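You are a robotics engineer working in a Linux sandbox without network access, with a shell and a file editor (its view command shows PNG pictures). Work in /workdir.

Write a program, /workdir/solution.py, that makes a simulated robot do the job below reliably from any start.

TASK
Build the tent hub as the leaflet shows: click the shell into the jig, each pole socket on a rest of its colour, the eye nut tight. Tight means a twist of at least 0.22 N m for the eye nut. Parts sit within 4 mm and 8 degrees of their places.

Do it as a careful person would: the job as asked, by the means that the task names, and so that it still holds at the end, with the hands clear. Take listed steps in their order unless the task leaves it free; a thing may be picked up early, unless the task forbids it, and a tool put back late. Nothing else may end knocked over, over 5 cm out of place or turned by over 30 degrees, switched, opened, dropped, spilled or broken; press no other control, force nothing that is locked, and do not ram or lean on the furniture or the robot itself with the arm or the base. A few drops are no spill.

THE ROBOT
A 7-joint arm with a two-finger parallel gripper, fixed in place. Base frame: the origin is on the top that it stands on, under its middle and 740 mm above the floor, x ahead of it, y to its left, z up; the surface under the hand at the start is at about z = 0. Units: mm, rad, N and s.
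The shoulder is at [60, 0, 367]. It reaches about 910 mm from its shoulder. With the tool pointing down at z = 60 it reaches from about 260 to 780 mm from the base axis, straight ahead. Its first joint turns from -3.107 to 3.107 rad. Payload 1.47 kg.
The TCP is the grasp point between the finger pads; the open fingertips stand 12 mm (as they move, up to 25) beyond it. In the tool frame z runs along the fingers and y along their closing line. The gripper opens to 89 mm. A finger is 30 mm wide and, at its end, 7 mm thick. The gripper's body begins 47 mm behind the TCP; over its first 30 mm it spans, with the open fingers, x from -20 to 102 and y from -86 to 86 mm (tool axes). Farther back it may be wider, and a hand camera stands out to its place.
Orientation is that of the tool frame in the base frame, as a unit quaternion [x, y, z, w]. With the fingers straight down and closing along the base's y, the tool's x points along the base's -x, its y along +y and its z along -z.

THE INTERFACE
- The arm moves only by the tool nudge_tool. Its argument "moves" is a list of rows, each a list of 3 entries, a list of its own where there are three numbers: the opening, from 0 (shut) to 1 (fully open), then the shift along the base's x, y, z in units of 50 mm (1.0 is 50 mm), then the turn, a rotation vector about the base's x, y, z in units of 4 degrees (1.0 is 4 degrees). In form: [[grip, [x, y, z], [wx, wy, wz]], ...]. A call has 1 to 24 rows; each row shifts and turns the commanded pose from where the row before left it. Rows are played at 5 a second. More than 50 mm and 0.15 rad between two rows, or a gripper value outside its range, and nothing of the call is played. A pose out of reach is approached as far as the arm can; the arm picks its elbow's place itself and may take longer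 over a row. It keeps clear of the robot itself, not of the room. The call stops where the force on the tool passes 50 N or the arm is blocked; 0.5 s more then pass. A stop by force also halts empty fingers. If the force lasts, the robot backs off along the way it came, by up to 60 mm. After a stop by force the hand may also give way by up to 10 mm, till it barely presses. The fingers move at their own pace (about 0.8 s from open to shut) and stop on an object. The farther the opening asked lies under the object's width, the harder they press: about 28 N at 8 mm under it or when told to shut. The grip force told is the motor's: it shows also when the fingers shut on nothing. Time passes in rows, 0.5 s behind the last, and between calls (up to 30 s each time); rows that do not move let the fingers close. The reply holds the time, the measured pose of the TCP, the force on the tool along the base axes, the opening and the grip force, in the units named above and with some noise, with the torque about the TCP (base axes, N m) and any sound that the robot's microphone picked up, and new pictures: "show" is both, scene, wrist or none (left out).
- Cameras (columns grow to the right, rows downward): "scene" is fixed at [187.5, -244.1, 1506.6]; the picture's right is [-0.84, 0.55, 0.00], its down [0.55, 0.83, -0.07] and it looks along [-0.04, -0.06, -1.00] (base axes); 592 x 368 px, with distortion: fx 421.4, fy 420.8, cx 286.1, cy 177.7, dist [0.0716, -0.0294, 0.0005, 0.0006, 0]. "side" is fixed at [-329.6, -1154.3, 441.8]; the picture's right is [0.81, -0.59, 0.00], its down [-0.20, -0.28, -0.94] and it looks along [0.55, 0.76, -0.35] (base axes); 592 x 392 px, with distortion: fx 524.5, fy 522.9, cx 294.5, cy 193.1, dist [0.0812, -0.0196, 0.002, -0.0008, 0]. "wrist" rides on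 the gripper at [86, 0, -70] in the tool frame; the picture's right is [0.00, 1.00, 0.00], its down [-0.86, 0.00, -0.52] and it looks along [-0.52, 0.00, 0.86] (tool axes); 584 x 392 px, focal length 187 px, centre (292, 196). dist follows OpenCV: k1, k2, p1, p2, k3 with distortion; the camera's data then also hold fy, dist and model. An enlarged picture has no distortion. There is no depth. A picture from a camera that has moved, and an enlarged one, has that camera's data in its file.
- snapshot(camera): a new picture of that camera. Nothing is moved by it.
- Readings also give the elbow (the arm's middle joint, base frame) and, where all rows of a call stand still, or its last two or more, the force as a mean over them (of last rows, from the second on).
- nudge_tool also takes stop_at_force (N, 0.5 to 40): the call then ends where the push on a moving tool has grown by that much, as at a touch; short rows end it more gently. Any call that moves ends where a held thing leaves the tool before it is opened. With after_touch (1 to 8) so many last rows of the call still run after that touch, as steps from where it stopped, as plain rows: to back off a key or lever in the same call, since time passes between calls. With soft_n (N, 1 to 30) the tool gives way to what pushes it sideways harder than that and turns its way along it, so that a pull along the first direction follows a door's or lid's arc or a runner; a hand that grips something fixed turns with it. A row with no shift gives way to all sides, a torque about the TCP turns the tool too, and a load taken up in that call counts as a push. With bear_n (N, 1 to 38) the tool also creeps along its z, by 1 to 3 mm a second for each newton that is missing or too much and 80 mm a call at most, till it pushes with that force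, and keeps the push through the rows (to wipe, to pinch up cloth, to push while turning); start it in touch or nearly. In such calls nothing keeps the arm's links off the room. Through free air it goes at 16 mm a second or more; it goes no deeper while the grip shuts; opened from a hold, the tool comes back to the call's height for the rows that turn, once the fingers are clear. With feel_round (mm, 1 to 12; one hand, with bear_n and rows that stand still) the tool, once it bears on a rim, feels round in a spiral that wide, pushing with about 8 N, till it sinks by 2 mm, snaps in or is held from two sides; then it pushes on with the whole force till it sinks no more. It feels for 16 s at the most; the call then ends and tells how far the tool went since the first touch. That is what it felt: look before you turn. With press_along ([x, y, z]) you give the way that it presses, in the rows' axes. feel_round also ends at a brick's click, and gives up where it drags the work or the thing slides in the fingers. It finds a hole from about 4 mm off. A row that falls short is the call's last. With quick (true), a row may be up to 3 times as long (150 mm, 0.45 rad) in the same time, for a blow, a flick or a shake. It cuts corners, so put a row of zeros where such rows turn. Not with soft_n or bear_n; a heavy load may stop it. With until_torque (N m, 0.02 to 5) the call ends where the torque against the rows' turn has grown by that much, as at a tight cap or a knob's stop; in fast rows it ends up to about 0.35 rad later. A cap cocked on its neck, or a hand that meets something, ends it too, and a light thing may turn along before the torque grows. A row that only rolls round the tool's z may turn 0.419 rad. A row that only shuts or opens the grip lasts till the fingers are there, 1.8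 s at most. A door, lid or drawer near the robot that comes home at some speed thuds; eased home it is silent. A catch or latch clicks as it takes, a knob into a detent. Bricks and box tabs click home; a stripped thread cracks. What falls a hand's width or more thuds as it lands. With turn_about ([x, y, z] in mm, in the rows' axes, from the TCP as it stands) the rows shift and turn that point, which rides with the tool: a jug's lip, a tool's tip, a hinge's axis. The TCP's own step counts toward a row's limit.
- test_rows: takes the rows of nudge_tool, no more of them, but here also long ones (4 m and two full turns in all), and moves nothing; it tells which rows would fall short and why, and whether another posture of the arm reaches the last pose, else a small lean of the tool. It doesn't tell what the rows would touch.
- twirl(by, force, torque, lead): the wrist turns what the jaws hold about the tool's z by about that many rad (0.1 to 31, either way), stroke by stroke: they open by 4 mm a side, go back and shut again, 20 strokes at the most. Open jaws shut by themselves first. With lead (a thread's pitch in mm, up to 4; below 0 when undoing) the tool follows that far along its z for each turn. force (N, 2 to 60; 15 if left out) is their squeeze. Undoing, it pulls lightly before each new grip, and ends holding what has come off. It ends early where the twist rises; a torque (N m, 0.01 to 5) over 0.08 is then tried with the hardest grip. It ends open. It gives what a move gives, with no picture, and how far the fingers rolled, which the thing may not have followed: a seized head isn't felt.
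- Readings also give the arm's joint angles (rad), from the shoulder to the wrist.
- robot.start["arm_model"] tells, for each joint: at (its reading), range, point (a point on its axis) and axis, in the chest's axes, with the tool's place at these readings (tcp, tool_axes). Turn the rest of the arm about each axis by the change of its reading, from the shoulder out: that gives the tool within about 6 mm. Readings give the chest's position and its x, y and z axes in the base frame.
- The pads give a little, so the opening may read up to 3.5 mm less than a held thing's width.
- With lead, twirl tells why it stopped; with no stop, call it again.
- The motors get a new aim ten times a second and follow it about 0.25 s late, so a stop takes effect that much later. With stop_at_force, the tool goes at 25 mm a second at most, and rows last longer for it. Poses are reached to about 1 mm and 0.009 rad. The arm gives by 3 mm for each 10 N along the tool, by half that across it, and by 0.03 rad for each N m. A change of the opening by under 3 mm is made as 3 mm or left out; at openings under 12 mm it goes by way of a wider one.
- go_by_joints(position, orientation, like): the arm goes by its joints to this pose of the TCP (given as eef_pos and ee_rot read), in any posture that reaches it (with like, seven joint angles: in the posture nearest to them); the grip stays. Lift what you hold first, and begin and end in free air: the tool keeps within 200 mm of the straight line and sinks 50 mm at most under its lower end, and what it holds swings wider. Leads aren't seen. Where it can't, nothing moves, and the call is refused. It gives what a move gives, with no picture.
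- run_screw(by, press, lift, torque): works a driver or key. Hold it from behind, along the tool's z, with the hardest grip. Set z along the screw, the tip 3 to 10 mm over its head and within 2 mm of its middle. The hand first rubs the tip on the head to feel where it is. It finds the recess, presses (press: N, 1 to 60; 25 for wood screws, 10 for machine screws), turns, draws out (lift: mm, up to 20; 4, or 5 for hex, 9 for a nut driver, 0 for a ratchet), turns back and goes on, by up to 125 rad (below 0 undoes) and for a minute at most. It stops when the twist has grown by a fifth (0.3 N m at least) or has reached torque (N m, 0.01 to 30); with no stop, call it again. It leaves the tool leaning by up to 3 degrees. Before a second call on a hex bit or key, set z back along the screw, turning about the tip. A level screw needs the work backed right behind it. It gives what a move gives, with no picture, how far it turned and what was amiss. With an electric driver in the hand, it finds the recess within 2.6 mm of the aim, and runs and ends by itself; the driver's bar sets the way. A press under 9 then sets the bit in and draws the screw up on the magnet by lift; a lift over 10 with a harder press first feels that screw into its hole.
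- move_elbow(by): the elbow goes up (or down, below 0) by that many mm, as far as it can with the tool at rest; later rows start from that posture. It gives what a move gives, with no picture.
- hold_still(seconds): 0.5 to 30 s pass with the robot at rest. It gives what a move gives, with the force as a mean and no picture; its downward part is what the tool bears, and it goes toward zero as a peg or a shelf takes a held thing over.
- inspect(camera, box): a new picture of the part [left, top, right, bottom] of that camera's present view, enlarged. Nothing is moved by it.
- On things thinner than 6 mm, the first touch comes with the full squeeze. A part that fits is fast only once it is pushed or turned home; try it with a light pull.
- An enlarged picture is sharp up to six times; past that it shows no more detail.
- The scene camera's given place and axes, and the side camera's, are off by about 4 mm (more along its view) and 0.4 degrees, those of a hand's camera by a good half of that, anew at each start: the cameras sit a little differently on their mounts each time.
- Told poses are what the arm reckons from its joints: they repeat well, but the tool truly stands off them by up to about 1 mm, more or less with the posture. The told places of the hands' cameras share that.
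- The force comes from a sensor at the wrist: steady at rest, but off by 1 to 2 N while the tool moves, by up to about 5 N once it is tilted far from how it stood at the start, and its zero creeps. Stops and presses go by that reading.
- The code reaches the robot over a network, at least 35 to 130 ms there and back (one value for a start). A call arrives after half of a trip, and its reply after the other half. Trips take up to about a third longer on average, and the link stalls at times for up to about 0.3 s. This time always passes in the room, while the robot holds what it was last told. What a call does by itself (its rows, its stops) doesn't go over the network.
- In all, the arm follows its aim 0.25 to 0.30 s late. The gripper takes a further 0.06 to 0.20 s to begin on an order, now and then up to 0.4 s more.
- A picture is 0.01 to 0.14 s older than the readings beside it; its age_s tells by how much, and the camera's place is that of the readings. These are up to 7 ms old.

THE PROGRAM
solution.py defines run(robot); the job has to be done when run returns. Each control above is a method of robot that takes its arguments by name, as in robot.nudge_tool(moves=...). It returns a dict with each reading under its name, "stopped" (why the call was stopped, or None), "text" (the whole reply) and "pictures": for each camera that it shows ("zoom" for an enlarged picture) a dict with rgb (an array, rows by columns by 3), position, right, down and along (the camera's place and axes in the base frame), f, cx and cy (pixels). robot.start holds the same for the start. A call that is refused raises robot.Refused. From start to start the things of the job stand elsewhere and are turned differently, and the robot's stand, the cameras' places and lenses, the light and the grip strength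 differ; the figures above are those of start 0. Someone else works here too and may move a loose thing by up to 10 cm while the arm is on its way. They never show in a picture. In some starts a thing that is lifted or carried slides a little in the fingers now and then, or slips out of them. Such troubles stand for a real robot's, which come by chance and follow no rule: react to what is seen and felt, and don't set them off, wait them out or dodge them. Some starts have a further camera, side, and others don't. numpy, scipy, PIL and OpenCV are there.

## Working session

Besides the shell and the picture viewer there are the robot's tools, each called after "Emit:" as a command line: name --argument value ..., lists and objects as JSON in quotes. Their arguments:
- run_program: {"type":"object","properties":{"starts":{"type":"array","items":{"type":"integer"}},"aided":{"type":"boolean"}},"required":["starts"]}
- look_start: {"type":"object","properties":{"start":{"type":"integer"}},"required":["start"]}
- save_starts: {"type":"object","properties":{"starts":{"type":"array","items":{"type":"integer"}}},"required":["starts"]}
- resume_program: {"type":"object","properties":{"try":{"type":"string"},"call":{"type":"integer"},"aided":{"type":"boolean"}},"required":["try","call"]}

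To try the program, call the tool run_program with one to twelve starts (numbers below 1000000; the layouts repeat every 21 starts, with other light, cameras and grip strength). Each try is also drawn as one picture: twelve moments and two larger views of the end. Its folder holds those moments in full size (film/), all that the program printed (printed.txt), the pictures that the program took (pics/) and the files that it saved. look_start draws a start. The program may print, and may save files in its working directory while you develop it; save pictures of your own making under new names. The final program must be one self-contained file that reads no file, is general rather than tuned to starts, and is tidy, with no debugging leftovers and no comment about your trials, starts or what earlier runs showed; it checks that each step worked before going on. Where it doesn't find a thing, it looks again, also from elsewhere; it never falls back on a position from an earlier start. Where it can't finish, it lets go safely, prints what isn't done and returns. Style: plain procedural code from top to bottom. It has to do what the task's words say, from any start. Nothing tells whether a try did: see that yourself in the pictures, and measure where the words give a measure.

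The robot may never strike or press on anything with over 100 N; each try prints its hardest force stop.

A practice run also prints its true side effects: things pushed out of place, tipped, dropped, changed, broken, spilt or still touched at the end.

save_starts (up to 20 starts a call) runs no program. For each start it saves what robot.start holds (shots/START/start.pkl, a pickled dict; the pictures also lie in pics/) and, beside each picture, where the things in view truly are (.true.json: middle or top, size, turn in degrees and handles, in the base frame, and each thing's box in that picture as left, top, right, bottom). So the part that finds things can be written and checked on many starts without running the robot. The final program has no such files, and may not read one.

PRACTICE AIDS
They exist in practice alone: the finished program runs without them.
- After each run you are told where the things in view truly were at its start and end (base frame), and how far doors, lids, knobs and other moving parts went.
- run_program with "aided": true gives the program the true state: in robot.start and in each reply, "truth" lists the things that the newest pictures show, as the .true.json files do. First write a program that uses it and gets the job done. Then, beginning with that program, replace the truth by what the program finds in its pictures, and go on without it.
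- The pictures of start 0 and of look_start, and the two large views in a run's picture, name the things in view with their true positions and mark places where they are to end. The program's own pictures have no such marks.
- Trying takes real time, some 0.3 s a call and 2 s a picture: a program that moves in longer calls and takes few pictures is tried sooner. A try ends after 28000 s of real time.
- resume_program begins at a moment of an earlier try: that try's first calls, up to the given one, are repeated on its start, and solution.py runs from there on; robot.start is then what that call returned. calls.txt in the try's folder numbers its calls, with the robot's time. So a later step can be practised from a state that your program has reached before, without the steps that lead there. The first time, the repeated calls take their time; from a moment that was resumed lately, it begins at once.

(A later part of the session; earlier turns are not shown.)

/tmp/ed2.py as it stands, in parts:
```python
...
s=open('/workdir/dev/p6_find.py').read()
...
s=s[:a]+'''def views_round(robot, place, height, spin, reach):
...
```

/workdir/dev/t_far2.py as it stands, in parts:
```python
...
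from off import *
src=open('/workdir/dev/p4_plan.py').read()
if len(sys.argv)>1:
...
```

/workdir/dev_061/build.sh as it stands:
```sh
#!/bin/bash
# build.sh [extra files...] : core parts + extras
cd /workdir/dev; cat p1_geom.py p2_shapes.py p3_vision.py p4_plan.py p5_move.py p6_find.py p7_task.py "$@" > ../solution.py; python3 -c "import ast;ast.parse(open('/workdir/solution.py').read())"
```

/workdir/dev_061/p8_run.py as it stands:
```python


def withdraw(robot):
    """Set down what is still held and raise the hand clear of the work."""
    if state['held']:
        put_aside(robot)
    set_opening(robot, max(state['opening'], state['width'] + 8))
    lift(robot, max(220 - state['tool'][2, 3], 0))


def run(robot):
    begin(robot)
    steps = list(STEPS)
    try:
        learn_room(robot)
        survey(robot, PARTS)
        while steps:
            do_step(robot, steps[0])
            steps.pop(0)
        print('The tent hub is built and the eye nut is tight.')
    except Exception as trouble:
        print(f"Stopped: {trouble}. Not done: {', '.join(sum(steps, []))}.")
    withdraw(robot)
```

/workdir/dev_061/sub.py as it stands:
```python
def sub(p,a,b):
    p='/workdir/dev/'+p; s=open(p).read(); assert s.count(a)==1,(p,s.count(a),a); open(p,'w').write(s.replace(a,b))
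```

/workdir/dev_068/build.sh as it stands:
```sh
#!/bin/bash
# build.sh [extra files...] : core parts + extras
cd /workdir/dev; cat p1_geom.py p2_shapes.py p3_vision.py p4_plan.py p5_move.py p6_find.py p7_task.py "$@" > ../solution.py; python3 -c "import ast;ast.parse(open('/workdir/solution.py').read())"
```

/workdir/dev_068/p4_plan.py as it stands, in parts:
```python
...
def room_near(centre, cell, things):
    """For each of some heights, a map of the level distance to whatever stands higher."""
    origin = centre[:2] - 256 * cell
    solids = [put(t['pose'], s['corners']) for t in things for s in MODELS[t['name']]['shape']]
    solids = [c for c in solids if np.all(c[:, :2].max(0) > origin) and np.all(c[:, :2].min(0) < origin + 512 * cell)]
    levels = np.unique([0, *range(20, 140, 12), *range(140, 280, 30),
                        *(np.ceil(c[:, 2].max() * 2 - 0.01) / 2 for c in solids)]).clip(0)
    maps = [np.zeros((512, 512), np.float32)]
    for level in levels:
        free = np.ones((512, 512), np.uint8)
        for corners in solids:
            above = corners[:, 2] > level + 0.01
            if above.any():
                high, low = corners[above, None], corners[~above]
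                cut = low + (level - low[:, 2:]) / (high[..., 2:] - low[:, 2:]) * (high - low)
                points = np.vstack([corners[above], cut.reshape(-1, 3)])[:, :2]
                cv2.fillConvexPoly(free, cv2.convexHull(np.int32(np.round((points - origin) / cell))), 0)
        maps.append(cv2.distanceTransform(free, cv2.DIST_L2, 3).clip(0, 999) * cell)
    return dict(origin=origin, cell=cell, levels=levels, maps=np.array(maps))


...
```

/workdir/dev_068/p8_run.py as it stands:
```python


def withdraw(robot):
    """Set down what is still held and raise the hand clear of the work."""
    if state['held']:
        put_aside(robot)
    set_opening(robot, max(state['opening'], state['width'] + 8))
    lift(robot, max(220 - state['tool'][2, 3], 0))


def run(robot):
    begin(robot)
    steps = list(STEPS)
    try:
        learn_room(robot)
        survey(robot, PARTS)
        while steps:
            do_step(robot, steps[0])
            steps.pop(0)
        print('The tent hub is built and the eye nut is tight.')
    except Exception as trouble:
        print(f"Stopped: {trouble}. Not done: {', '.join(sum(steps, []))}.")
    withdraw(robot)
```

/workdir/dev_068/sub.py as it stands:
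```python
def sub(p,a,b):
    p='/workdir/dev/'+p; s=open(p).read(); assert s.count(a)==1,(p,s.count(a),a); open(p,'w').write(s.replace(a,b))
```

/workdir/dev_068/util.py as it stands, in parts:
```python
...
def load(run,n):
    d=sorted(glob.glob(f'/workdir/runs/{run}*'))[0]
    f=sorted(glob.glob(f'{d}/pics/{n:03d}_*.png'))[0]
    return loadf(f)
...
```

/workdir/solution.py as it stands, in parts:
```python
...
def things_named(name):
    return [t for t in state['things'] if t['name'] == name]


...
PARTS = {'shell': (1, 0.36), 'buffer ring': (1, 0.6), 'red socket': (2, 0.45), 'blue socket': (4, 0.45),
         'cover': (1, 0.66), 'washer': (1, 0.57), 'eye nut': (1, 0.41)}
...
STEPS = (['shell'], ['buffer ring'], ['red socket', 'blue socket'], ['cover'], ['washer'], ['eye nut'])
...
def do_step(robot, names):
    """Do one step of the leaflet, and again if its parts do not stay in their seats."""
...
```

```bash
cd /workdir/dev; python3 - <<'EOF'
from sub import sub
sub('p4_plan.py','cut = low + (level - low[:, 2:]) / (high[..., 2:] - low[:, 2:]) * (high - low)','cut = low + (level - low[:, 2:]).clip(0) / (high[..., 2:] - low[:, 2:]) * (high - low)')
EOF
cd ..; python3 dev/t_193.py | sed -n 2,6p | cut -c1-200; cat dev/p6_find.py
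```

```text
refused []
910 finite 910 free 871 reach 432 hover 432 all 400 arm 910
3.031066308004961 3.1717511313683935
[(np.float64(5.0), 75), (np.float64(5.7), -155), (np.float64(5.8), 62), (np.float64(6.5), 50), (np.float64(6.5), -142), (np.float64(7.2), 38), (np.float64(7.3), -130), (np.float64(7.8), 25)]
(array([[   0.77,   -0.64,   -0.  ,  684.28],


# ---------------------------------------------------------------- knowing where things are

# The parts in the leaflet's order: how many there are, and the mark above which a sighting is trusted.
PARTS = {'shell': (1, 0.36), 'buffer ring': (1, 0.6), 'red socket': (2, 0.45), 'blue socket': (4, 0.45),
         'cover': (1, 0.66), 'washer': (1, 0.57), 'eye nut': (1, 0.41)}
# How far a dropped part's axis may lean from upright, and how it may be turned about that axis (degrees).
RESTING = {'shell': ((0, 14, 28), range(0, 60, 8)), 'buffer ring': (range(0, 91, 18), [0]),
           'red socket': (range(54, 127, 12), [0]), 'blue socket': (range(54, 127, 12), [0]),
           'cover': (range(0, 41, 10), [0]), 'washer': (range(0, 91, 18), [0]),
           'eye nut': ((0, 68, 86, 104, 122), range(0, 180, 30))}
# How far a fit may shift and turn a thing, and at which distances it looks for edges, one after the other.
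FLAT = [20, 20, 0.05, 0.001, 0.001, 0.3]
LEVEL = [5, 5, 0.05, 0.002, 0.002, 0.3], (5, 3, 2, 1.2, 0.8)
SEATED = [3, 3, 0.2, 0.01, 0.01, 0.05], (4, 3, 2, 1.2, 0.8)
LOOSE = [5, 5, 5, 0.2, 0.2, 0.2], (5, 4, 3, 2, 1.5, 1, 0.8)


def station(place, spin=0, pitch=0):
    """The tool pointing down, its camera turned by the spin from outward and raised by the pitch (degrees)."""
    return (frame(place, (heading(outward(place)) + spin * DEG) * Z)
            @ frame(turn=np.pi * X) @ frame(turn=pitch * DEG * Y))


def vantage(place, height, spin):
    """A pose in easy reach, over the place or near it, in which the tool points at the place."""
    spot = SHOULDER + np.clip(radius(place), 320, 600) * outward(place) + height * Z
    lean = np.cross(-Z, unit(place * [1, 1, 0] - spot))
    return moved(station(spot, spin), turn=lean)


def jig_pose():
    return things_named('jig')[0]['pose']


def grounded(places):
    """The places, set on the table, the jig or the socket rest."""
    places = places * [1, 1, 0]
    for thing in things_named('jig') + things_named('socket rest'):
        plate = MODELS[thing['name']]['shape'][:1]
        places[depth(plate, put(inv(thing['pose']), places + Z)) < 0, 2] = plate[0]['corners'][:, 2].max()
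    return places


def find_jig(robot):
    """Look for the jig from above the start, then from further places. Gives its rough pose and the views."""
    views = []
    lift(robot, max(380 - state['tool'][2, 3], 0))
    first = state['tool']
    for swing, inward in ((0, 0), (0, 1), (25, 1), (-25, 1), (55, 1), (-55, 1)):
        if inward:
            place = SHOULDER + put(frame(turn=swing * DEG * Z), 330 * outward(first[:3, 3])) + 420 * Z
            travel(robot, station(place, (heading(first[:3, 0]) - heading(outward(first[:3, 3]))) / DEG))
        views += [take(robot, camera, np.zeros(2), 1) for camera in ('scene', 'wrist')]
        fits = [fit([view], 'jig', pose, FLAT, (8, 5, 3, 2)) for view in views[-2:]
                for _, pose in search([view], 'jig', grid(800, 6) + SHOULDER, 6)]
        if fits and max(good for _, good in fits) > 0.33:
            return max(fits, key=lambda result: result[1])[0], views
    raise RuntimeError('the jig was not found')


def shown(views, name, pose):
    """How well the best of the views bears out a thing at this pose."""
    return max(quality(view, name, pose) * share_seen(view, name, pose) for view in views)


def learn_room(robot):
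    """Find the jig and the leaflet, calibrate the wrist camera on the jig and read the colours of its rests."""
    jig, views = find_jig(robot)
    centre = jig[:3, 3]
    spin = np.angle(np.exp(1j * (heading(state['tool'][:3, 0]) - heading(outward(state['tool'][:3, 3]))))) / DEG
    travel(robot, station(centre + 380 * Z, spin))
    places = grid(300, 8)
    for spin, pitch in ((0, 18), (80, 15), (-80, 15), (150, 15)):
        travel(robot, station(centre + 380 * Z, spin, pitch))
        views += [take(robot, camera, np.zeros(2), 1) for camera in ('scene', 'wrist')]
        found = search(views[-5:], 'leaflet', centre + places[np.linalg.norm(places, axis=1) > 125], 8, facing=centre)
        leaflet = fit(views[-5:], 'leaflet', found[0][1], FLAT, (12, 8, 5, 3))[0]
        if shown(views, 'leaflet', leaflet) > 0.33:
            break
    else:
        raise RuntimeError('the leaflet was not found')
    state['things'] += [dict(name='leaflet', pose=leaflet), dict(name='jig', pose=jig)]

    close = []
    for spin, pitch, height in ((0, 18, 150), (-95, 0, 130), (95, 0, 130), (0, 0, 90)):
        if travel(robot, station(centre + height * Z, spin, pitch)):
            close.append(look(robot, put(jig, corners_of('jig')), 25))
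    found = search(close, 'jig', centre + grid(36, 3), 3) if len(close) > 2 else []
    if found:
        jig, state['fix']['wrist'] = calibrate(close, found[0][1])
    if not found or np.median([quality(view, 'jig', jig) for view in close]) < 0.25:
        raise RuntimeError('the jig could not be measured')
    far = [dict(view, pose=view['pose'] @ state['fix']['wrist']) for view in views[1::2]]
    fits = [fit(far, 'leaflet', moved(leaflet, shift), FLAT, (12, 8, 5, 3, 2))[0] for shift in grid(17, 12)]
    things_named('leaflet')[0]['pose'] = max([leaflet] + fits, key=lambda pose: shown(far, 'leaflet', pose))
    things_named('jig')[0]['pose'] = jig
    rests = put(jig, 104 * around(SIXTHS[:, None] + np.linspace(-0.12, 0.12, 7)) + 17 * Z)
    colours = np.sum([sample(view['rgb'], project(view, rests)) * in_sight(view, rests)[..., None]
                      for view in close], (0, 2))
    reds = np.argsort(colours[:, 2] / colours[:, 0])[:2]
    state['rests'] = ['red socket' if i in reds else 'blue socket' for i in range(6)]


def missing():
    return [name for name, (count, _) in PARTS.items() if len(things_named(name)) < count]


def forget(thing):
    """Take a part off the known things, noting where it was last."""
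    state['things'] = others(thing)
    state['lost'][thing['name']] = middle_of(thing['name'], thing['pose']) * [1, 1, 0]


def overlaps(name, pose, margin=5):
    """Whether a part at this pose would be where another one is known to be."""
    def inside(a, b):
        return np.mean(depth(MODELS[a[0]]['shape'], put(inv(a[1]) @ b[1], MODELS[b[0]]['painted'])) < margin) > 0.3
    return any(inside((t['name'], t['pose']), (name, pose)) or inside((name, pose), (t['name'], t['pose']))
               for t in state['things'] if t['name'] in PARTS)


def mark_of(sighting):
    return sighting[0]


def doubts(name, middle):
    """How often the part has been looked for at this place in vain."""
    return sum(name == other and np.linalg.norm((middle - place)[:2]) < 15 for other, place in state['doubted'])


def adopt(sightings, lowest):
    """Add the best sightings of missing parts to the known things."""
    for mark, name, pose in sorted(sightings, key=mark_of, reverse=True):
        middle = middle_of(name, pose)
        if mark > lowest + 0.1 * min(doubts(name, middle), 1) and name in missing() and not overlaps(name, pose):
            state['things'].append(dict(name=name, pose=pose))
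            if abs(middle[2]) < 12 and not grounded(middle[None])[0, 2]:
                state['table'].append(middle)


def scan(view):
    """Sightings of the missing parts in a view, as (mark, name, pose)."""
    places = jig_pose()[:3, 3] + grid(640, 3)
    places = places[(radius(places) < 950) & in_sight(view, places)]
    sightings = []
    for name in missing():
        for score, pose in search([view], name, grounded(places), 3, 2 * PARTS[name][0] + 1):
            pose, good = fit([view], name, pose, [5, 5, 0.3, 0.01, 0.01, 0.3], (4, 3, 2, 1.5))
            unseen = max(0.85 - share_seen(view, name, pose), 0)
            sightings.append(((score + good) / 2 - PARTS[name][1] - unseen, name, pose))
    return sightings


def find_board(view):
    """Keep the best sighting of the socket rest, which is in the way of the fingers."""
    places = grid(480, 6)
    places = jig_pose()[:3, 3] + places[np.linalg.norm(places, axis=1) > 170]
    for score, pose in search([view], 'socket rest', places, 6):
        pose, good = max((fit([view], 'socket rest', pose @ frame(turn=turn * Z), FLAT, (8, 5, 3, 2))
                          for turn in (0, np.pi)),
                         key=lambda result: result[1])
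        if (score + good) / 2 > max([0.42] + [t['mark'] for t in things_named('socket rest')]):
            state['things'] = [t for t in state['things'] if t['name'] != 'socket rest']
            state['things'].append(dict(name='socket rest', pose=pose, mark=(score + good) / 2))


def survey(robot, wanted, spin=0):
    """Look over the table patch by patch, from several places and with both cameras, for the wanted parts."""
    table, sightings = things_named('leaflet')[0]['pose'].copy(), []
    table[:3, 3] = jig_pose()[:3, 3]
    patches = put(table, [(x, y, 0) for x in (0, -220, 220, -440, 440) for y in (-140, 100)])
    for along, turn, camera in ((-300, 0, 'wrist'), (0, 0, 'wrist'), (300, 0, 'wrist'), (300, 0, 'scene'),
                                (-300, 90, 'scene'), (-300, 90, 'wrist'), (300, -90, 'wrist')):
        place = put(table, along * X)
        board_sure = state['surveyed'] or any(t['mark'] > 0.55 for t in things_named('socket rest'))
        if board_sure and not set(wanted) & set(missing()):
            break
        if not travel(robot, vantage(place, 360, spin + turn)):
            continue
        if not board_sure:
            find_board(take(robot, camera, np.zeros(2), 1))
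        for patch in patches:
            near = abs(put(inv(table), patch)[0] - along) < 170
            useful = near == (camera == 'wrist') and in_sight(camera_view(camera), patch[None])[0]
            if useful and set(wanted) & set(missing()):
                sightings += scan(look(robot, patch[None], 165, camera))
                adopt(sightings, 0)
    adopt(sightings, -0.1)
    state['surveyed'] = True


def likely_places(views, name, centre, reach):
    """The places round the centre where a part can rest and the views show its colour and some edges."""
    places = np.vstack([centre + grid(reach, 3) + height * Z for height in range(0, 84, 4)])
    room = room_near(centre, 1, state['things'])
    places = places[(places[:, 2] < 30) | (clearance(room, places[:, None] - 25 * Z, 0) < MODELS[name]['size'])]
    for thing in state['things']:
        places = places[depth(MODELS[thing['name']]['shape'], put(inv(thing['pose']), places)) > -1]
    marks = []
    for view in views:
        colour, edges = (cv2.GaussianBlur(np.float32(image), (0, 0), 6 / pixel_size(view, centre))
                         for image in (tinted(name, view['rgb']), np.linalg.norm(edge_field(view, 1), axis=-1)))
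        marks.append(map_coordinates(colour * edges, project(view, places).T[::-1], order=1))
    return places[np.argsort(-np.sqrt(marks).mean(0))[:6000]]


def any_attitudes(name):
    """The ways in which a part may have come to rest, with its middle at the origin."""
    leans, spins = RESTING[name]
    middle, step = frame(-middle_of(name, np.eye(4))), 5 / MODELS[name]['size']
    return [frame(turn=turn * Z) @ frame(turn=lean * DEG * Y) @ frame(turn=spin * DEG * Z) @ middle
            for lean in leans for spin in (spins if lean or name != 'eye nut' else range(0, 180, 12))
            for turn in np.linspace(0, 2 * np.pi, int(2 * np.pi * np.sin(lean * DEG) / step) + 1, endpoint=False)]


def refined(views, name, pose):
    """The sighting of a part near this pose, as (mark, name, pose)."""
    pose = fit(views, name, pose, [8, 8, 8, 0.3, 0.3, 0.3], (5, 4, 3, 3, 2, 1.5, 1))[0]
    marks = [quality(view, name, pose) * min(share_seen(view, name, pose) / 0.7, 1) for view in views]
    sunk = max(-put(pose, corners_of(name))[:, 2].min(), 0)
    possible = sunk < 6 and not overlaps(name, pose, 1)
    return possible * np.mean(marks) - min(PARTS[name][1], 0.55), name, moved(pose, sunk * Z)


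def locate(views, name, centre, reach):
    """The best sighting of a part that lies anyhow within reach of the centre, as (mark, name, pose)."""
    for view in views:
        view['screens'] += [(MODELS[t['name']]['shape'], t['pose']) for t in state['things'] if t['name'] in PARTS]
        for twin in things_named(name):
            pixels = project(view, put(twin['pose'], corners_of(name))).round().clip(-9999, 9999)
            cv2.fillConvexPoly(view['rgb'], cv2.convexHull(np.int32(pixels)), 0)
    found = search(views, name, likely_places(views, name, centre, reach), 3, 10, any_attitudes(name))
    best = max((refined(views, name, pose) for _, pose in found), key=mark_of, default=(-1, name, frame(centre)))
    middle = middle_of(name, np.eye(4))
    for step in np.vstack([np.eye(6), -np.eye(6)] * 2) * [0.3, 0.3, 0.3, 4, 4, 4]:
        start = best[2] @ frame(middle + step[3:], step[:3]) @ frame(-middle)
        best = max(best, refined(views, name, start), key=mark_of)
    return best


def knocked_away(views):
    """Update the loose parts that the views show. Forget those that have left their places, and give their names."""
    names = []
    for thing in [t for t in state['things'] if t['name'] in PARTS and 'seated' not in t]:
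        fits = [refit(view, thing, 0) for view in views if share_seen(view, thing['name'], thing['pose']) > 0.8]
        thing['pose'], good = max(fits, key=lambda result: result[1], default=(thing['pose'], 1))
        if good < 0.28:
            forget(thing)
            names.append(thing['name'])
    return names


def views_round(robot, place, height, spin, reach):
    """Views of a place from three sides."""
    views, state['opening'] = [], 89
    for turn in (100, 0, -100):
        if travel(robot, vantage(place, height, spin + turn)):
            stay(robot)
            views.append(look(robot, place[None], reach))
    return views


def seek(robot, name, attempt):
    """Look for a missing part, and for any that it has knocked away: round the place where it was lost,
    in doubt once more from nearer, and then over the whole table."""
    place, spin, wanted = state['lost'].get(name), (0, 40, -40)[attempt % 3], [name]
    views = [] if place is None else views_round(robot, place, 220, spin, 150)
    if len(views) > 1:
        wanted += knocked_away(views)
        for other in wanted:
            mark, _, pose = locate(views, other, place, 150)
            middle = middle_of(other, pose)
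            near = views_round(robot, middle, 150, spin + 50, 70) if -0.2 < mark < -0.04 else []
            if len(near) > 1:
                mark, _, pose = locate(near, other, middle * [1, 1, 0], 40)
            if mark > -0.1 + 0.025 * doubts(other, middle):
                state['things'].append(dict(name=other, pose=pose))
    if set(wanted) & set(missing()):
        survey(robot, wanted, spin)


def shine(view, socket, unseen=0.03):
    """How much fine light and shade there is where a socket at this pose has its steel ball."""
    ball = put(socket, -40.2 * Z)
    if not in_sight(view, ball[None] + 9 * Z)[0]:
        return unseen
    tone, scale = view['tone'].mean(2), pixel_size(view, ball)
    detail = cv2.GaussianBlur(tone, (0, 0), 0.7 / scale) - cv2.GaussianBlur(tone, (0, 0), 3 / scale)
    return np.sqrt(np.mean(sample(detail, project(view, ball) + grid(7, 0.7)[None, :, :2] / scale) ** 2))


def refit(view, thing, reach):
    """The best pose of a thing near where it was, and the quality of that fit."""
    name, pose = thing['name'], thing['pose']
    starts = [(pose, 0.04)]
    if name == 'socket rest':
        starts = [(pose @ frame(x * X, turn * Z), 0.06 * (x == 0) + 0.02 * (turn == 0))
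                  for x in (0, -41, 41) for turn in (0, np.pi)]
    elif reach:
        places = grounded(middle_of(name, pose) + grid(reach, 2))
        starts += [(start, 0) for _, start in search([view], name, places, 2, 3)]
    fits = [(*fit([view], name, start, *LEVEL), bonus) for start, bonus in starts]
    pose, good, _ = max(fits, key=lambda result: result[1] + result[2])
    if reach and 'socket' in name:
        ends = (pose, good, 0.04), (*fit([view], name, pose @ frame(32.3 * Z, np.pi * Y), *LEVEL), 0)
        pose, good, _ = max(ends, key=lambda end: end[1] + end[2] + 5 * min(shine(view, end[0]), 0.05))
    if name != 'socket rest':
        loose, better = fit([view], name, pose, *LOOSE)
        sunk = max(-put(loose, corners_of(name))[:, 2].min(), 0)
        leans = np.linalg.norm(loose[2, :3] - pose[2, :3]) > 4 * DEG
        if better > good + (0.06 if leans and sunk < 2 else 0.17):
            return moved(loose, sunk * Z), better
    return pose, good


def examine(robot, thing):
    """Look closely at a loose part and at its neighbours. A part that isn't there is forgotten."""
    name = thing['name']
    view = look(robot, put(thing['pose'], corners_of(name)), 40)
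    pose, good = refit(view, thing, 30)
    glare = np.mean(sample(view['rgb'], edges_of(view, name, pose, 2)[1][None]).min(-1) > 245)
    if good < 0.28 * (1 - glare) or share_seen(view, name, pose) < 0.4:
        state['doubted'].append((name, middle_of(name, thing['pose'])))
        forget(thing)
        return False
    thing['pose'] = pose
    for other in others(thing):
        movable = other['name'] in (*PARTS, 'socket rest') and not other.get('seated')
        if movable and share_seen(view, other['name'], other['pose']) > 0.45:
            pose, good = refit(view, other, 0)
            if good > (0.25 if other['name'] == 'socket rest' else 0.35):
                other['pose'] = pose
    return True


def alike(pose, seat):
    return np.linalg.norm((pose - seat)[:3, 3]) < 3.5 and pose[:3, 2] @ seat[:3, 2] > np.cos(6 * DEG)


def look_at_seat(robot, thing, seat):
    """A view of a part's seat, in which the other seated parts hide what lies behind them."""
    view = look(robot, put(seat, corners_of(thing['name'])), 20)
    view['screens'] += [(MODELS[t['name']]['shape'], t['pose']) for t in others(thing) if t.get('seated')]
    view['edges only'] = True
    return view


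def in_place(robot, thing, seat):
    """Whether a picture shows the part in its seat, and not missing, reversed or cocked on the post."""
    name, least, view = thing['name'], 0.3, look_at_seat(robot, thing, seat)
    if 'socket' not in name:
        cocked = max(fit([view], name, moved(seat, 10 * Z, 0.45 * way), *LOOSE)[1] for way in around(SIXTHS))
        least = max(0.45, cocked - 0.2)
    pose, good = fit([view], name, seat, *SEATED)
    return good > least and alike(pose, seat) and ('socket' not in name or shine(view, pose, 1) > 0.05)


def stud_offset(robot):
    """How far off its reckoned place the stud is in the arm's present posture, as the cover round it shows."""
    cover = things_named('cover')[0]
    view = look_at_seat(robot, cover, cover['pose'])
    view['screens'].append((MODELS[state['held']['name']]['shape'], state['tool'] @ inv(state['grip'])))
    pose, good = fit([view], 'cover', cover['pose'], *SEATED)
    return (good > 0.4 and alike(pose, cover['pose'])) * (pose - cover['pose'])[:3, 3] * [1, 1, 0]


def examine_held(robot):
    """Measure how the held part sits in the fingers. Tells whether it was seen there."""
    name, pose = state['held']['name'], inv(state['grip'])
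    view = look(robot, put(state['tool'] @ pose, corners_of(name)), 10)
    stretch = np.diag([1, GRIPS[name][0] / state['width'] if name == 'buffer ring' else 1, 1, 1])
    view.update({'pose': stretch @ state['mount'] @ state['fix']['wrist'], 'edges only': True,
                 'screens': [(hand_shape(state['width'])[1:], stretch)]})
    sunk = [fit([view], name, moved(pose, -slide * state['tool'][2, :3]), [0.2] * 3 + [0.005] * 3, (1.5, 1, 0.7, 0.5))
            for slide in np.arange(0, 13, 1.5)]
    snug, good = max(sunk, key=lambda result: result[1] + 0.04 * (result is sunk[0]))
    shifts, pad = grid(15, 1.5)[:, [0, 2, 1]], (fingertip(state['width']) - 5) * Z
    starts = []
    for pitch in np.arange(-30, 31, 6) * DEG:
        turned = frame(pad, pitch * Y) @ frame(-pad) @ pose
        scores = agreement(view, name, turned, shifts, 1.5) - 0.008 * np.linalg.norm(shifts, axis=1)
        starts.append((scores.max(), moved(turned, shifts[scores.argmax()])))
    starts = [snug] + [start for _, start in sorted(starts, key=lambda start: -start[0])[:3]]
    slid, better = max((fit([view], name, start, [1, 0.5, 1, 0.02, 0.05, 0.05], (2.5, 1.5, 1, 0.7, 0.5))
                        for start in starts),
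                       key=lambda result: result[1] - 0.012 * np.linalg.norm(gap(pose, result[0])[0]))
    if max(good, better) > 0.25:
        state['grip'] = inv(slid if better > good + 0.1 else snug)
    return max(good, better) > 0.25
```

```bash
cd /workdir/dev; python3 - <<'EOF'
from sub import sub
sub('p8_run.py','''    steps = list(STEPS)
''','')
sub('p8_run.py','''        while steps:
            do_step(robot, steps[0])
            steps.pop(0)
''','''        for names in STEPS:
            do_step(robot, names)
''')
sub('p8_run.py','''        print(f"Stopped: {trouble}. Not done: {', '.join(sum(steps, []))}.")
''','''        undone = [name for name, (count, _) in PARTS.items() if sum('seated' in t for t in things_named(name)) < count]
        print(f"Stopped: {trouble}. Not done: {', '.join(undone)}.")
''')
EOF
./build.sh p8_run.py; cd ..; awk 'length>120' solution.py | wc -l; tail -16 solution.py; diff final_070.py solution.py | grep -c '^[<>]'; cp solution.py final_073.py
python3 - <<'EOF'
import pickle,sys
ns={}; exec(open('/workdir/solution.py').read(),ns)
class R:
    Refused=type('Refused',(Exception,),{})
    start=pickle.load(open('/workdir/shots/1/start.pkl','rb'))
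    n=0
    def nudge_tool(s,**k): return s.start
    def inspect(s,**k): raise RuntimeError('test of the failure path')
ns['run'](R())
EOF
grep -B3 -A3 thud runs/072_start200/trace.txt | cut -c1-220
```

```text
0
    set_opening(robot, max(state['opening'], state['width'] + 8))
    lift(robot, max(220 - state['tool'][2, 3], 0))


def run(robot):
    begin(robot)
    try:
        learn_room(robot)
        survey(robot, PARTS)
        for names in STEPS:
            do_step(robot, names)
        print('The tent hub is built and the eye nut is tight.')
    except Exception as trouble:
        undone = [name for name, (count, _) in PARTS.items() if sum('seated' in t for t in things_named(name)) < count]
        print(f"Stopped: {trouble}. Not done: {', '.join(undone)}.")
    withdraw(robot)
11
Stopped: test of the failure path. Not done: shell, buffer ring, red socket, blue socket, cover, washer, eye nut.
200 nudge 1  t399 [266.  146.2  36. ] F [0.3, -0.2, 0.2] T 0.0 w 18.0 18.4   mean force: [0.26, -0.21, 0.34]
201 nudge 4  t400 [265.7 145.8  70.9] F [0.0, 0.0, -0.6] T 0.0 w 18.0 18.7   
  > pick blue socket seat True (2.5s)
202 go_by   t402 [441.3  82.7  86.6] F [0.0, 1.3, 0.5] T 0.0 w 14.1 0.1 [ 0.17  0.29  0.04  2.52 -0.05  0.35 -0.21] the held thing left the tool; the commanded pose is now the  heard: thud | stopped: the held thing left 
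203 nudge 1  t403 [437.9  86.1  85.3] F [0.2, -0.3, 0.0] T 0.0 w 14.1 0.1   mean force: [0.14, -0.27, 0.04]
204 go_by   t406 [431.9  78.1 219.7] F [0.2, -0.2, 0.0] T 0.0 w 14.1 0.2 [ 0.19 -0.13  0.02  2.52 -0.    0.74 -1.75]  
205 nudge 1  t408 [432.1  77.9 219.6] F [0.2, -0.2, 0.1] T 0.0 w 88.4 0.1   mean force: [0.15, -0.23, 0.05]
```

Emit:
run_program --starts '[193,202,203,204,205,206,207,208,209,210,211,212]'

```text
start 193: the program ran to its end; ended at 869 s after 466 calls; force stops 1, the hardest at 50 N; side effects: none; picture: runs/073_start193/film.png
truly, at the start (base frame, mm): buffer ring middle [456.0, 136.0, 9.0], turned 1.0 degrees; blue pole socket middle [572.0, -583.0, 9.0], turned 152.0 degrees; blue pole socket middle [484.0, -422.0, 9.0], turned -111.0 degrees; blue pole socket middle [666.0, -199.0, 9.0], turned 70.0 degrees; blue pole socket middle [733.0, -250.0, 9.0], turned -130.0 degrees; red pole socket middle [580.0, -491.0, 9.0], turned -23.0 degrees; red pole socket middle [571.0, -327.0, 9.0], turned -117.0 degrees; hub cover middle [225.0, -102.0, 9.0], turned 21.0 degrees; thick washer middle [557.0, -59.0, 4.0], turned -97.0 degrees; hub shell middle [397.0, 24.0, 33.0], turned -128.0 degrees; eye nut middle [351.0, -154.0, 9.0], turned 122.0 degrees; leaflet middle [204.0, -413.0, 133.0], turned 133.0 degrees
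truly, at the end (base frame, mm): buffer ring middle [467.0, -240.0, 26.0], turned -49.0 degrees; blue pole socket middle [418.0, -192.0, 26.0], turned 135.0 degrees; blue pole socket middle [449.0, -307.0, 26.0], turned -105.0 degrees; blue pole socket middle [515.0, -289.0, 26.0], turned -45.0 degrees; blue pole socket middle [400.0, -259.0, 26.0], turned -165.0 degrees; red pole socket middle [533.0, -222.0, 26.0], turned 15.0 degrees; red pole socket middle [484.0, -174.0, 26.0], turned 75.0 degrees; hub cover middle [467.0, -241.0, 45.0], turned 21.0 degrees; thick washer middle [467.0, -241.0, 58.0], turned -127.0 degrees; hub shell middle [467.0, -241.0, 38.0], turned -165.0 degrees; eye nut middle [467.0, -241.0, 88.0], turned -77.0 degrees; leaflet middle [204.0, -413.0, 133.0], turned 133.0 degrees; socket rest middle [672.0, -439.0, 9.0], turned 135.0 degrees
The tent hub is built and the eye nut is tight.

start 202: the program ran to its end; ended at 839 s after 455 calls; force stops 0; side effects: none; picture: runs/073_start202/film.png
truly, at the start (base frame, mm): buffer ring middle [780.0, 203.0, 9.0], turned 167.0 degrees; blue pole socket middle [-21.0, 344.0, 9.0], turned 34.0 degrees; blue pole socket middle [108.0, 421.0, 9.0], turned -10.0 degrees; blue pole socket middle [403.0, 92.0, 9.0], turned 139.0 degrees; blue pole socket middle [220.0, 250.0, 17.0], turned -174.0 degrees; red pole socket middle [258.0, 305.0, 17.0], turned 7.0 degrees; red pole socket middle [429.0, 127.0, 9.0], turned -3.0 degrees; hub cover middle [741.0, 311.0, 9.0], turned -46.0 degrees; thick washer middle [603.0, 395.0, 4.0], turned 39.0 degrees; hub shell middle [662.0, 148.0, 33.0], turned 60.0 degrees; eye nut middle [578.0, 375.0, 10.0], turned -149.0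 degrees
truly, at the end (base frame, mm): buffer ring middle [450.0, 290.0, 26.0], turned -163.0 degrees; blue pole socket middle [519.0, 290.0, 26.0], turned 0.0 degrees; blue pole socket middle [484.0, 350.0, 26.0], turned 60.0 degrees; blue pole socket middle [381.0, 290.0, 26.0], turned -180.0 degrees; blue pole socket middle [415.0, 351.0, 26.0], turned 120.0 degrees; red pole socket middle [416.0, 231.0, 26.0], turned -120.0 degrees; red pole socket middle [485.0, 231.0, 26.0], turned -60.0 degrees; hub cover middle [450.0, 290.0, 45.0], turned -32.0 degrees; thick washer middle [450.0, 290.0, 58.0], turned 40.0 degrees; hub shell middle [450.0, 290.0, 38.0], turned 61.0 degrees; eye nut middle [450.0, 290.0, 88.0], turned -17.0 degrees; leaflet middle [487.0, 567.0, 133.0], turned 10.0 degrees; socket rest middle [172.0, 294.0, 9.0], turned -4.0 degrees
The tent hub is built and the eye nut is tight.

start 203: the program ran to its end; ended at 866 s after 457 calls; force stops 0; side effects: none; picture: runs/073_start203/film.png
truly, at the start (base frame, mm): buffer ring middle [724.0, -282.0, 9.0], turned -167.0 degrees; blue pole socket middle [103.0, 261.0, 13.0], turned -56.0 degrees; blue pole socket middle [367.0, 130.0, 9.0], turned 60.0 degrees; blue pole socket middle [325.0, 231.0, 9.0], turned 106.0 degrees; blue pole socket middle [289.0, 357.0, 9.0], turned 118.0 degrees; red pole socket middle [246.0, -51.0, 9.0], turned 55.0 degrees; red pole socket middle [213.0, 72.0, 17.0], turned 40.0 degrees; hub cover middle [565.0, -374.0, 9.0], turned -142.0 degrees; thick washer middle [630.0, -234.0, 4.0], turned -97.0 degrees; hub shell middle [366.0, -267.0, 33.0], turned -106.0 degrees; eye nut middle [853.0, -186.0, 9.0], turned -155.0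 degrees; leaflet middle [681.0, 60.0, 133.0], turned -38.0 degrees; socket rest middle [178.0, 121.0, 9.0], turned -50.0 degrees
truly, at the end (base frame, mm): buffer ring middle [453.0, -42.0, 26.0], turned -145.0 degrees; blue pole socket middle [470.0, 26.0, 26.0], turned 75.0 degrees; blue pole socket middle [502.0, -91.0, 26.0], turned -45.0 degrees; blue pole socket middle [519.0, -25.0, 26.0], turned 15.0 degrees; blue pole socket middle [405.0, 5.0, 26.0], turned 135.0 degrees; red pole socket middle [435.0, -108.0, 26.0], turned -105.0 degrees; red pole socket middle [388.0, -60.0, 26.0], turned -165.0 degrees; hub cover middle [453.0, -42.0, 45.0], turned -113.0 degrees; thick washer middle [453.0, -43.0, 58.0], turned -82.0 degrees; hub shell middle [453.0, -42.0, 38.0], turned -45.0 degrees; eye nut middle [453.0, -42.0, 88.0], turned -61.0 degrees; leaflet middle [681.0, 60.0, 133.0], turned -38.0 degrees; socket rest middle [178.0, 121.0, 9.0], turned -50.0 degrees
The tent hub is built and the eye nut is tight.

start 204: the program ran to its end; ended at 860 s after 436 calls; force stops 0; side effects: none; picture: runs/073_start204/film.png
truly, at the start (base frame, mm): buffer ring middle [465.0, -538.0, 9.0], turned 19.0 degrees; blue pole socket middle [440.0, -47.0, 9.0], turned 58.0 degrees; blue pole socket middle [385.0, -143.0, 9.0], turned -25.0 degrees; blue pole socket middle [467.0, 93.0, 9.0], turned 102.0 degrees; blue pole socket middle [252.0, 25.0, 17.0], turned 26.0 degrees; red pole socket middle [422.0, 233.0, 9.0], turned 12.0 degrees; red pole socket middle [81.0, -222.0, 9.0], turned -78.0 degrees; hub cover middle [99.0, -630.0, 9.0], turned -147.0 degrees; thick washer middle [396.0, -499.0, 4.0], turned 134.0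 degrees; hub shell middle [393.0, -405.0, 33.0], turned -94.0 degrees; eye nut middle [413.0, -702.0, 9.0], turned -103.0 degrees; leaflet middle [609.0, -177.0, 133.0], turned -91.0 degrees; socket rest middle [247.0, 45.0, 9.0], turned -64.0 degrees
truly, at the end (base frame, mm): buffer ring middle [290.0, -250.0, 26.0], turned 49.0 degrees; blue pole socket middle [349.0, -285.0, 26.0], turned -30.0 degrees; blue pole socket middle [289.0, -181.0, 26.0], turned 90.0 degrees; blue pole socket middle [349.0, -216.0, 26.0], turned 30.0 degrees; blue pole socket middle [290.0, -318.0, 26.0], turned -90.0 degrees; red pole socket middle [231.0, -284.0, 26.0], turned -150.0 degrees; red pole socket middle [230.0, -215.0, 26.0], turned 150.0 degrees; hub cover middle [290.0, -250.0, 45.0], turned -102.0 degrees; thick washer middle [290.0, -250.0, 58.0], turned 146.0 degrees; hub shell middle [290.0, -250.0, 38.0], turned -90.0 degrees; eye nut middle [290.0, -250.0, 88.0], turned 73.0 degrees; leaflet middle [609.0, -177.0, 133.0], turned -91.0 degrees; socket rest middle [247.0, 45.0, 9.0], turned -64.0 degrees
The tent hub is built and the eye nut is tight.

start 205: the program ran to its end; ended at 766 s after 427 calls; force stops 0; side effects: none; picture: runs/073_start205/film.png
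truly, at the start (base frame, mm): buffer ring middle [626.0, -297.0, 9.0], turned -95.0 degrees; blue pole socket middle [261.0, -71.0, 9.0], turned 115.0 degrees; blue pole socket middle [386.0, 11.0, 17.0], turned 45.0 degrees; blue pole socket middle [482.0, 90.0, 9.0], turned -117.0 degrees; blue pole socket middle [330.0, 68.0, 17.0], turned 45.0 degrees; red pole socket middle [336.0, -226.0, 9.0], turned -107.0 degrees; red pole socket middle [409.0, 170.0, 9.0], turned -126.0 degrees; hub cover middle [798.0, -217.0, 9.0], turned 37.0 degrees; thick washer middle [754.0, -413.0, 4.0], turned 44.0 degrees; hub shell middle [433.0, -321.0, 33.0], turned -69.0 degrees; eye nut middle [657.0, -367.0, 9.0], turned 146.0 degrees
truly, at the end (base frame, mm): buffer ring middle [523.0, -113.0, 26.0], turned -78.0 degrees; blue pole socket middle [541.0, -47.0, 26.0], turned 75.0 degrees; blue pole socket middle [591.0, -95.0, 26.0], turned 16.0 degrees; blue pole socket middle [474.0, -65.0, 26.0], turned 136.0 degrees; blue pole socket middle [572.0, -162.0, 26.0], turned -45.0 degrees; red pole socket middle [505.0, -179.0, 26.0], turned -105.0 degrees; red pole socket middle [456.0, -131.0, 26.0], turned -165.0 degrees; hub cover middle [524.0, -113.0, 45.0], turned 36.0 degrees; thick washer middle [523.0, -113.0, 58.0], turned 58.0 degrees; hub shell middle [523.0, -113.0, 38.0], turned -45.0 degrees; eye nut middle [523.0, -113.0, 88.0], turned -62.0 degrees; leaflet middle [710.0, 123.0, 133.0], turned -50.0 degrees; socket rest middle [318.0, 85.0, 9.0], turned -45.0 degrees
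The tent hub is built and the eye nut is tight.

start 206: the program ran to its end; ended at 857 s after 447 calls; force stops 0; side effects: none; picture: runs/073_start206/film.png
truly, at the start (base frame, mm): buffer ring middle [773.0, -347.0, 9.0], turned -124.0 degrees; blue pole socket middle [185.0, 254.0, 9.0], turned 75.0 degrees; blue pole socket middle [380.0, 17.0, 17.0], turned 64.0 degrees; blue pole socket middle [482.0, 95.0, 9.0], turned 10.0 degrees; blue pole socket middle [379.0, -89.0, 9.0], turned 59.0 degrees; red pole socket middle [236.0, 87.0, 17.0], turned 64.0 degrees; red pole socket middle [303.0, 17.0, 17.0], turned -89.0 degrees; hub cover middle [824.0, -237.0, 9.0], turned 19.0 degrees; thick washer middle [389.0, -333.0, 4.0], turned 31.0 degrees; hub shell middle [678.0, -284.0, 33.0], turned 46.0 degrees; eye nut middle [387.0, -234.0, 9.0], turned 153.0 degrees; socket rest middle [292.0, 64.0, 9.0], turned -26.0 degrees; leaflet middle [705.0, 124.0, 133.0], turned -43.0 degrees
truly, at the end (base frame, mm): buffer ring middle [523.0, -113.0, 26.0], turned -108.0 degrees; blue pole socket middle [590.0, -95.0, 26.0], turned 15.0 degrees; blue pole socket middle [541.0, -47.0, 26.0], turned 75.0 degrees; blue pole socket middle [572.0, -162.0, 26.0], turned -45.0 degrees; blue pole socket middle [476.0, -64.0, 26.0], turned 135.0 degrees; red pole socket middle [458.0, -131.0, 26.0], turned -165.0 degrees; red pole socket middle [506.0, -181.0, 26.0], turned -105.0 degrees; hub cover middle [524.0, -113.0, 45.0], turned 17.0 degrees; thick washer middle [524.0, -113.0, 58.0], turned 59.0 degrees; hub shell middle [523.0, -113.0, 38.0], turned 75.0 degrees; eye nut middle [523.0, -113.0, 88.0], turned 118.0 degrees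; leaflet middle [705.0, 124.0, 133.0], turned -43.0 degrees; socket rest middle [292.0, 64.0, 9.0], turned -26.0 degrees
The tent hub is built and the eye nut is tight.

start 207: the program ran to its end; ended at 828 s after 455 calls; force stops 0; side effects: none; picture: runs/073_start207/film.png
truly, at the start (base frame, mm): buffer ring middle [381.0, 453.0, 9.0], turned -174.0 degrees; blue pole socket middle [167.0, 244.0, 9.0], turned -74.0 degrees; blue pole socket middle [207.0, 56.0, 9.0], turned -25.0 degrees; blue pole socket middle [160.0, 402.0, 9.0], turned -127.0 degrees; blue pole socket middle [41.0, 427.0, 9.0], turned 143.0 degrees; red pole socket middle [-46.0, 278.0, 17.0], turned 88.0 degrees; red pole socket middle [74.0, 275.0, 17.0], turned 88.0 degrees; hub cover middle [716.0, 363.0, 9.0], turned 84.0 degrees; thick washer middle [553.0, 245.0, 4.0], turned -54.0 degrees; hub shell middle [518.0, 402.0, 33.0], turned -130.0 degrees; eye nut middle [680.0, 221.0, 9.0], turned -83.0 degrees
truly, at the end (base frame, mm): buffer ring middle [300.0, 290.0, 26.0], turned -174.0 degrees; blue pole socket middle [370.0, 290.0, 26.0], turned 0.0 degrees; blue pole socket middle [335.0, 349.0, 26.0], turned 60.0 degrees; blue pole socket middle [231.0, 289.0, 26.0], turned 180.0 degrees; blue pole socket middle [266.0, 349.0, 26.0], turned 120.0 degrees; red pole socket middle [266.0, 231.0, 26.0], turned -120.0 degrees; red pole socket middle [334.0, 230.0, 26.0], turned -60.0 degrees; hub cover middle [300.0, 290.0, 45.0], turned 114.0 degrees; thick washer middle [300.0, 291.0, 58.0], turned -24.0 degrees; hub shell middle [300.0, 290.0, 38.0], turned -120.0 degrees; eye nut middle [300.0, 290.0, 88.0], turned -2.0 degrees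; leaflet middle [289.0, 595.0, 133.0], turned 1.0 degrees; socket rest middle [14.0, 281.0, 9.0], turned -2.0 degrees
The tent hub is built and the eye nut is tight.

start 208: the program ran to its end; ended at 861 s after 449 calls; force stops 0; side effects: none; picture: runs/073_start208/film.png
truly, at the start (base frame, mm): buffer ring middle [279.0, -208.0, 9.0], turned -148.0 degrees; blue pole socket middle [181.0, -7.0, 9.0], turned 132.0 degrees; blue pole socket middle [373.0, 137.0, 9.0], turned -37.0 degrees; blue pole socket middle [302.0, 318.0, 9.0], turned -3.0 degrees; blue pole socket middle [261.0, 235.0, 9.0], turned 114.0 degrees; red pole socket middle [186.0, -71.0, 9.0], turned -80.0 degrees; red pole socket middle [524.0, 20.0, 9.0], turned 100.0 degrees; hub cover middle [632.0, -341.0, 9.0], turned 179.0 degrees; thick washer middle [369.0, -253.0, 4.0], turned -2.0 degrees; hub shell middle [525.0, -197.0, 33.0], turned 105.0 degrees; eye nut middle [384.0, -351.0, 9.0], turned -9.0 degrees
truly, at the end (base frame, mm): buffer ring middle [382.0, -43.0, 26.0], turned -102.0 degrees; blue pole socket middle [334.0, 7.0, 26.0], turned 135.0 degrees; blue pole socket middle [449.0, -25.0, 26.0], turned 15.0 degrees; blue pole socket middle [430.0, -91.0, 26.0], turned -45.0 degrees; blue pole socket middle [400.0, 24.0, 26.0], turned 75.0 degrees; red pole socket middle [315.0, -60.0, 26.0], turned -165.0 degrees; red pole socket middle [364.0, -110.0, 26.0], turned -105.0 degrees; hub cover middle [382.0, -42.0, 45.0], turned -152.0 degrees; thick washer middle [382.0, -42.0, 58.0], turned 28.0 degrees; hub shell middle [382.0, -42.0, 38.0], turned 135.0 degrees; eye nut middle [382.0, -42.0, 88.0], turned 113.0 degrees;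 leaflet middle [636.0, 124.0, 133.0], turned -46.0 degrees; socket rest middle [177.0, 156.0, 9.0], turned -45.0 degrees
The tent hub is built and the eye nut is tight.

start 209: the program ran to its end; ended at 1006 s after 515 calls; force stops 0; side effects: none; picture: runs/073_start209/film.png
truly, at the start (base frame, mm): buffer ring middle [561.0, 79.0, 9.0], turned -100.0 degrees; blue pole socket middle [100.0, 381.0, 9.0], turned -155.0 degrees; blue pole socket middle [238.0, 415.0, 9.0], turned -21.0 degrees; blue pole socket middle [399.0, 111.0, 9.0], turned -27.0 degrees; blue pole socket middle [155.0, 245.0, 17.0], turned 88.0 degrees; red pole socket middle [75.0, 249.0, 17.0], turned 88.0 degrees; red pole socket middle [250.0, 252.0, 17.0], turned 159.0 degrees; hub cover middle [784.0, 366.0, 9.0], turned -68.0 degrees; thick washer middle [510.0, 450.0, 4.0], turned -68.0 degrees; hub shell middle [630.0, 302.0, 33.0], turned 16.0 degrees; eye nut middle [692.0, 76.0, 9.0], turned -76.0 degrees
truly, at the end (base frame, mm): buffer ring middle [450.0, 290.0, 26.0], turned -71.0 degrees; blue pole socket middle [381.0, 289.0, 26.0], turned -179.0 degrees; blue pole socket middle [520.0, 290.0, 26.0], turned 0.0 degrees; blue pole socket middle [484.0, 349.0, 26.0], turned 60.0 degrees; blue pole socket middle [417.0, 349.0, 26.0], turned 120.0 degrees; red pole socket middle [485.0, 230.0, 26.0], turned -60.0 degrees; red pole socket middle [416.0, 229.0, 26.0], turned -120.0 degrees; hub cover middle [451.0, 290.0, 45.0], turned -54.0 degrees; thick washer middle [450.0, 290.0, 58.0], turned -82.0 degrees; hub shell middle [450.0, 290.0, 38.0], turned 0.0 degrees; eye nut middle [450.0, 290.0, 88.0], turned 148.0 degrees;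 leaflet middle [538.0, 604.0, 133.0], turned -3.0 degrees; socket rest middle [135.0, 250.0, 9.0], turned -2.0 degrees
The tent hub is built and the eye nut is tight.

start 210: the program ran to its end; ended at 1049 s after 533 calls; force stops 0; side effects: none; picture: runs/073_start210/film.png
truly, at the start (base frame, mm): buffer ring middle [105.0, -546.0, 9.0], turned 166.0 degrees; blue pole socket middle [350.0, -99.0, 9.0], turned -135.0 degrees; blue pole socket middle [231.0, -165.0, 17.0], turned 0.0 degrees; blue pole socket middle [386.0, 33.0, 9.0], turned -139.0 degrees; blue pole socket middle [259.0, 32.0, 17.0], turned 87.0 degrees; red pole socket middle [29.0, -227.0, 9.0], turned -94.0 degrees; red pole socket middle [221.0, -213.0, 9.0], turned -176.0 degrees; hub cover middle [-8.0, -582.0, 9.0], turned 92.0 degrees; thick washer middle [221.0, -549.0, 4.0], turned 94.0 degrees; hub shell middle [342.0, -694.0, 33.0], turned 28.0 degrees; eye nut middle [375.0, -520.0, 9.0], turned 168.0 degrees
truly, at the end (base frame, mm): buffer ring middle [240.0, -350.0, 26.0], turned 166.0 degrees; blue pole socket middle [300.0, -315.0, 26.0], turned 30.0 degrees; blue pole socket middle [300.0, -385.0, 26.0], turned -30.0 degrees; blue pole socket middle [241.0, -281.0, 26.0], turned 90.0 degrees; blue pole socket middle [240.0, -419.0, 26.0], turned -90.0 degrees; red pole socket middle [182.0, -383.0, 26.0], turned -151.0 degrees; red pole socket middle [180.0, -315.0, 26.0], turned 150.0 degrees; hub cover middle [240.0, -350.0, 45.0], turned 121.0 degrees; thick washer middle [240.0, -350.0, 58.0], turned 108.0 degrees; hub shell middle [240.0, -350.0, 38.0], turned 90.0 degrees; eye nut middle [240.0, -350.0, 88.0], turned 73.0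 degrees; leaflet middle [522.0, -396.0, 133.0], turned -90.0 degrees; socket rest middle [235.0, -65.0, 9.0], turned -90.0 degrees
The tent hub is built and the eye nut is tight.

start 211: the program ran to its end; ended at 790 s after 413 calls; force stops 0; side effects: none; picture: runs/073_start211/film.png
truly, at the start (base frame, mm): buffer ring middle [621.0, -496.0, 9.0], turned -28.0 degrees; blue pole socket middle [130.0, 288.0, 9.0], turned 5.0 degrees; blue pole socket middle [316.0, -130.0, 9.0], turned 90.0 degrees; blue pole socket middle [288.0, 155.0, 17.0], turned -135.0 degrees; blue pole socket middle [267.0, -65.0, 9.0], turned 170.0 degrees; red pole socket middle [238.0, 160.0, 17.0], turned 45.0 degrees; red pole socket middle [468.0, 85.0, 9.0], turned 23.0 degrees; hub cover middle [697.0, -178.0, 9.0], turned -77.0 degrees; thick washer middle [836.0, -228.0, 4.0], turned -169.0 degrees; hub shell middle [376.0, -263.0, 33.0], turned -16.0 degrees; eye nut middle [673.0, -342.0, 9.0], turned -102.0 degrees; leaflet middle [699.0, 105.0, 133.0], turned -44.0 degrees; socket rest middle [283.0, 120.0, 9.0], turned -45.0 degrees
truly, at the end (base frame, mm): buffer ring middle [488.0, -77.0, 26.0], turned 3.0 degrees; blue pole socket middle [537.0, -126.0, 26.0], turned -45.0 degrees; blue pole socket middle [439.0, -29.0, 26.0], turned 135.0 degrees; blue pole socket middle [555.0, -60.0, 26.0], turned 15.0 degrees; blue pole socket middle [506.0, -11.0, 26.0], turned 75.0 degrees; red pole socket middle [421.0, -96.0, 26.0], turned -165.0 degrees; red pole socket middle [470.0, -145.0, 26.0], turned -105.0 degrees; hub cover middle [488.0, -78.0, 45.0], turned -77.0 degrees; thick washer middle [488.0, -78.0, 58.0], turned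 -170.0 degrees; hub shell middle [488.0, -78.0, 38.0], turned 15.0 degrees; eye nut middle [488.0, -78.0, 88.0], turned -62.0 degrees; leaflet middle [699.0, 105.0, 133.0], turned -44.0 degrees; socket rest middle [283.0, 120.0, 9.0], turned -45.0 degrees
The tent hub is built and the eye nut is tight.

start 212: the program ran to its end; ended at 802 s after 425 calls; force stops 0; side effects: none; picture: runs/073_start212/film.png
truly, at the start (base frame, mm): buffer ring middle [603.0, -438.0, 9.0], turned 49.0 degrees; blue pole socket middle [302.0, 289.0, 9.0], turned -5.0 degrees; blue pole socket middle [410.0, 120.0, 9.0], turned -23.0 degrees; blue pole socket middle [198.0, -21.0, 9.0], turned -20.0 degrees; blue pole socket middle [363.0, 212.0, 9.0], turned -109.0 degrees; red pole socket middle [294.0, -196.0, 9.0], turned -57.0 degrees; red pole socket middle [64.0, 253.0, 9.0], turned -108.0 degrees; hub cover middle [798.0, -301.0, 9.0], turned 48.0 degrees; thick washer middle [449.0, -253.0, 4.0], turned -180.0 degrees; hub shell middle [638.0, -182.0, 33.0], turned -37.0 degrees; eye nut middle [544.0, -310.0, 9.0], turned -150.0 degrees; leaflet middle [680.0, 135.0, 133.0], turned -53.0 degrees; socket rest middle [247.0, 156.0, 9.0], turned -45.0 degrees
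truly, at the end (base frame, mm): buffer ring middle [452.0, -42.0, 26.0], turned 110.0 degrees; blue pole socket middle [501.0, -91.0, 26.0], turned -45.0 degrees; blue pole socket middle [519.0, -25.0, 26.0], turned 15.0 degrees; blue pole socket middle [470.0, 23.0, 26.0], turned 75.0 degrees; blue pole socket middle [404.0, 5.0, 26.0], turned 135.0 degrees; red pole socket middle [435.0, -109.0, 26.0], turned -105.0 degrees; red pole socket middle [386.0, -61.0, 26.0], turned -165.0 degrees; hub cover middle [453.0, -43.0, 45.0], turned 62.0 degrees; thick washer middle [453.0, -43.0, 58.0], turned -150.0 degrees; hub shell middle [453.0, -42.0, 38.0], turned -45.0 degrees; eye nut middle [453.0, -42.0, 88.0], turned -63.0 degrees; leaflet middle [680.0, 135.0, 133.0], turned -53.0 degrees; socket rest middle [247.0, 156.0, 9.0], turned -45.0 degrees
The tent hub is built and the eye nut is tight.
```

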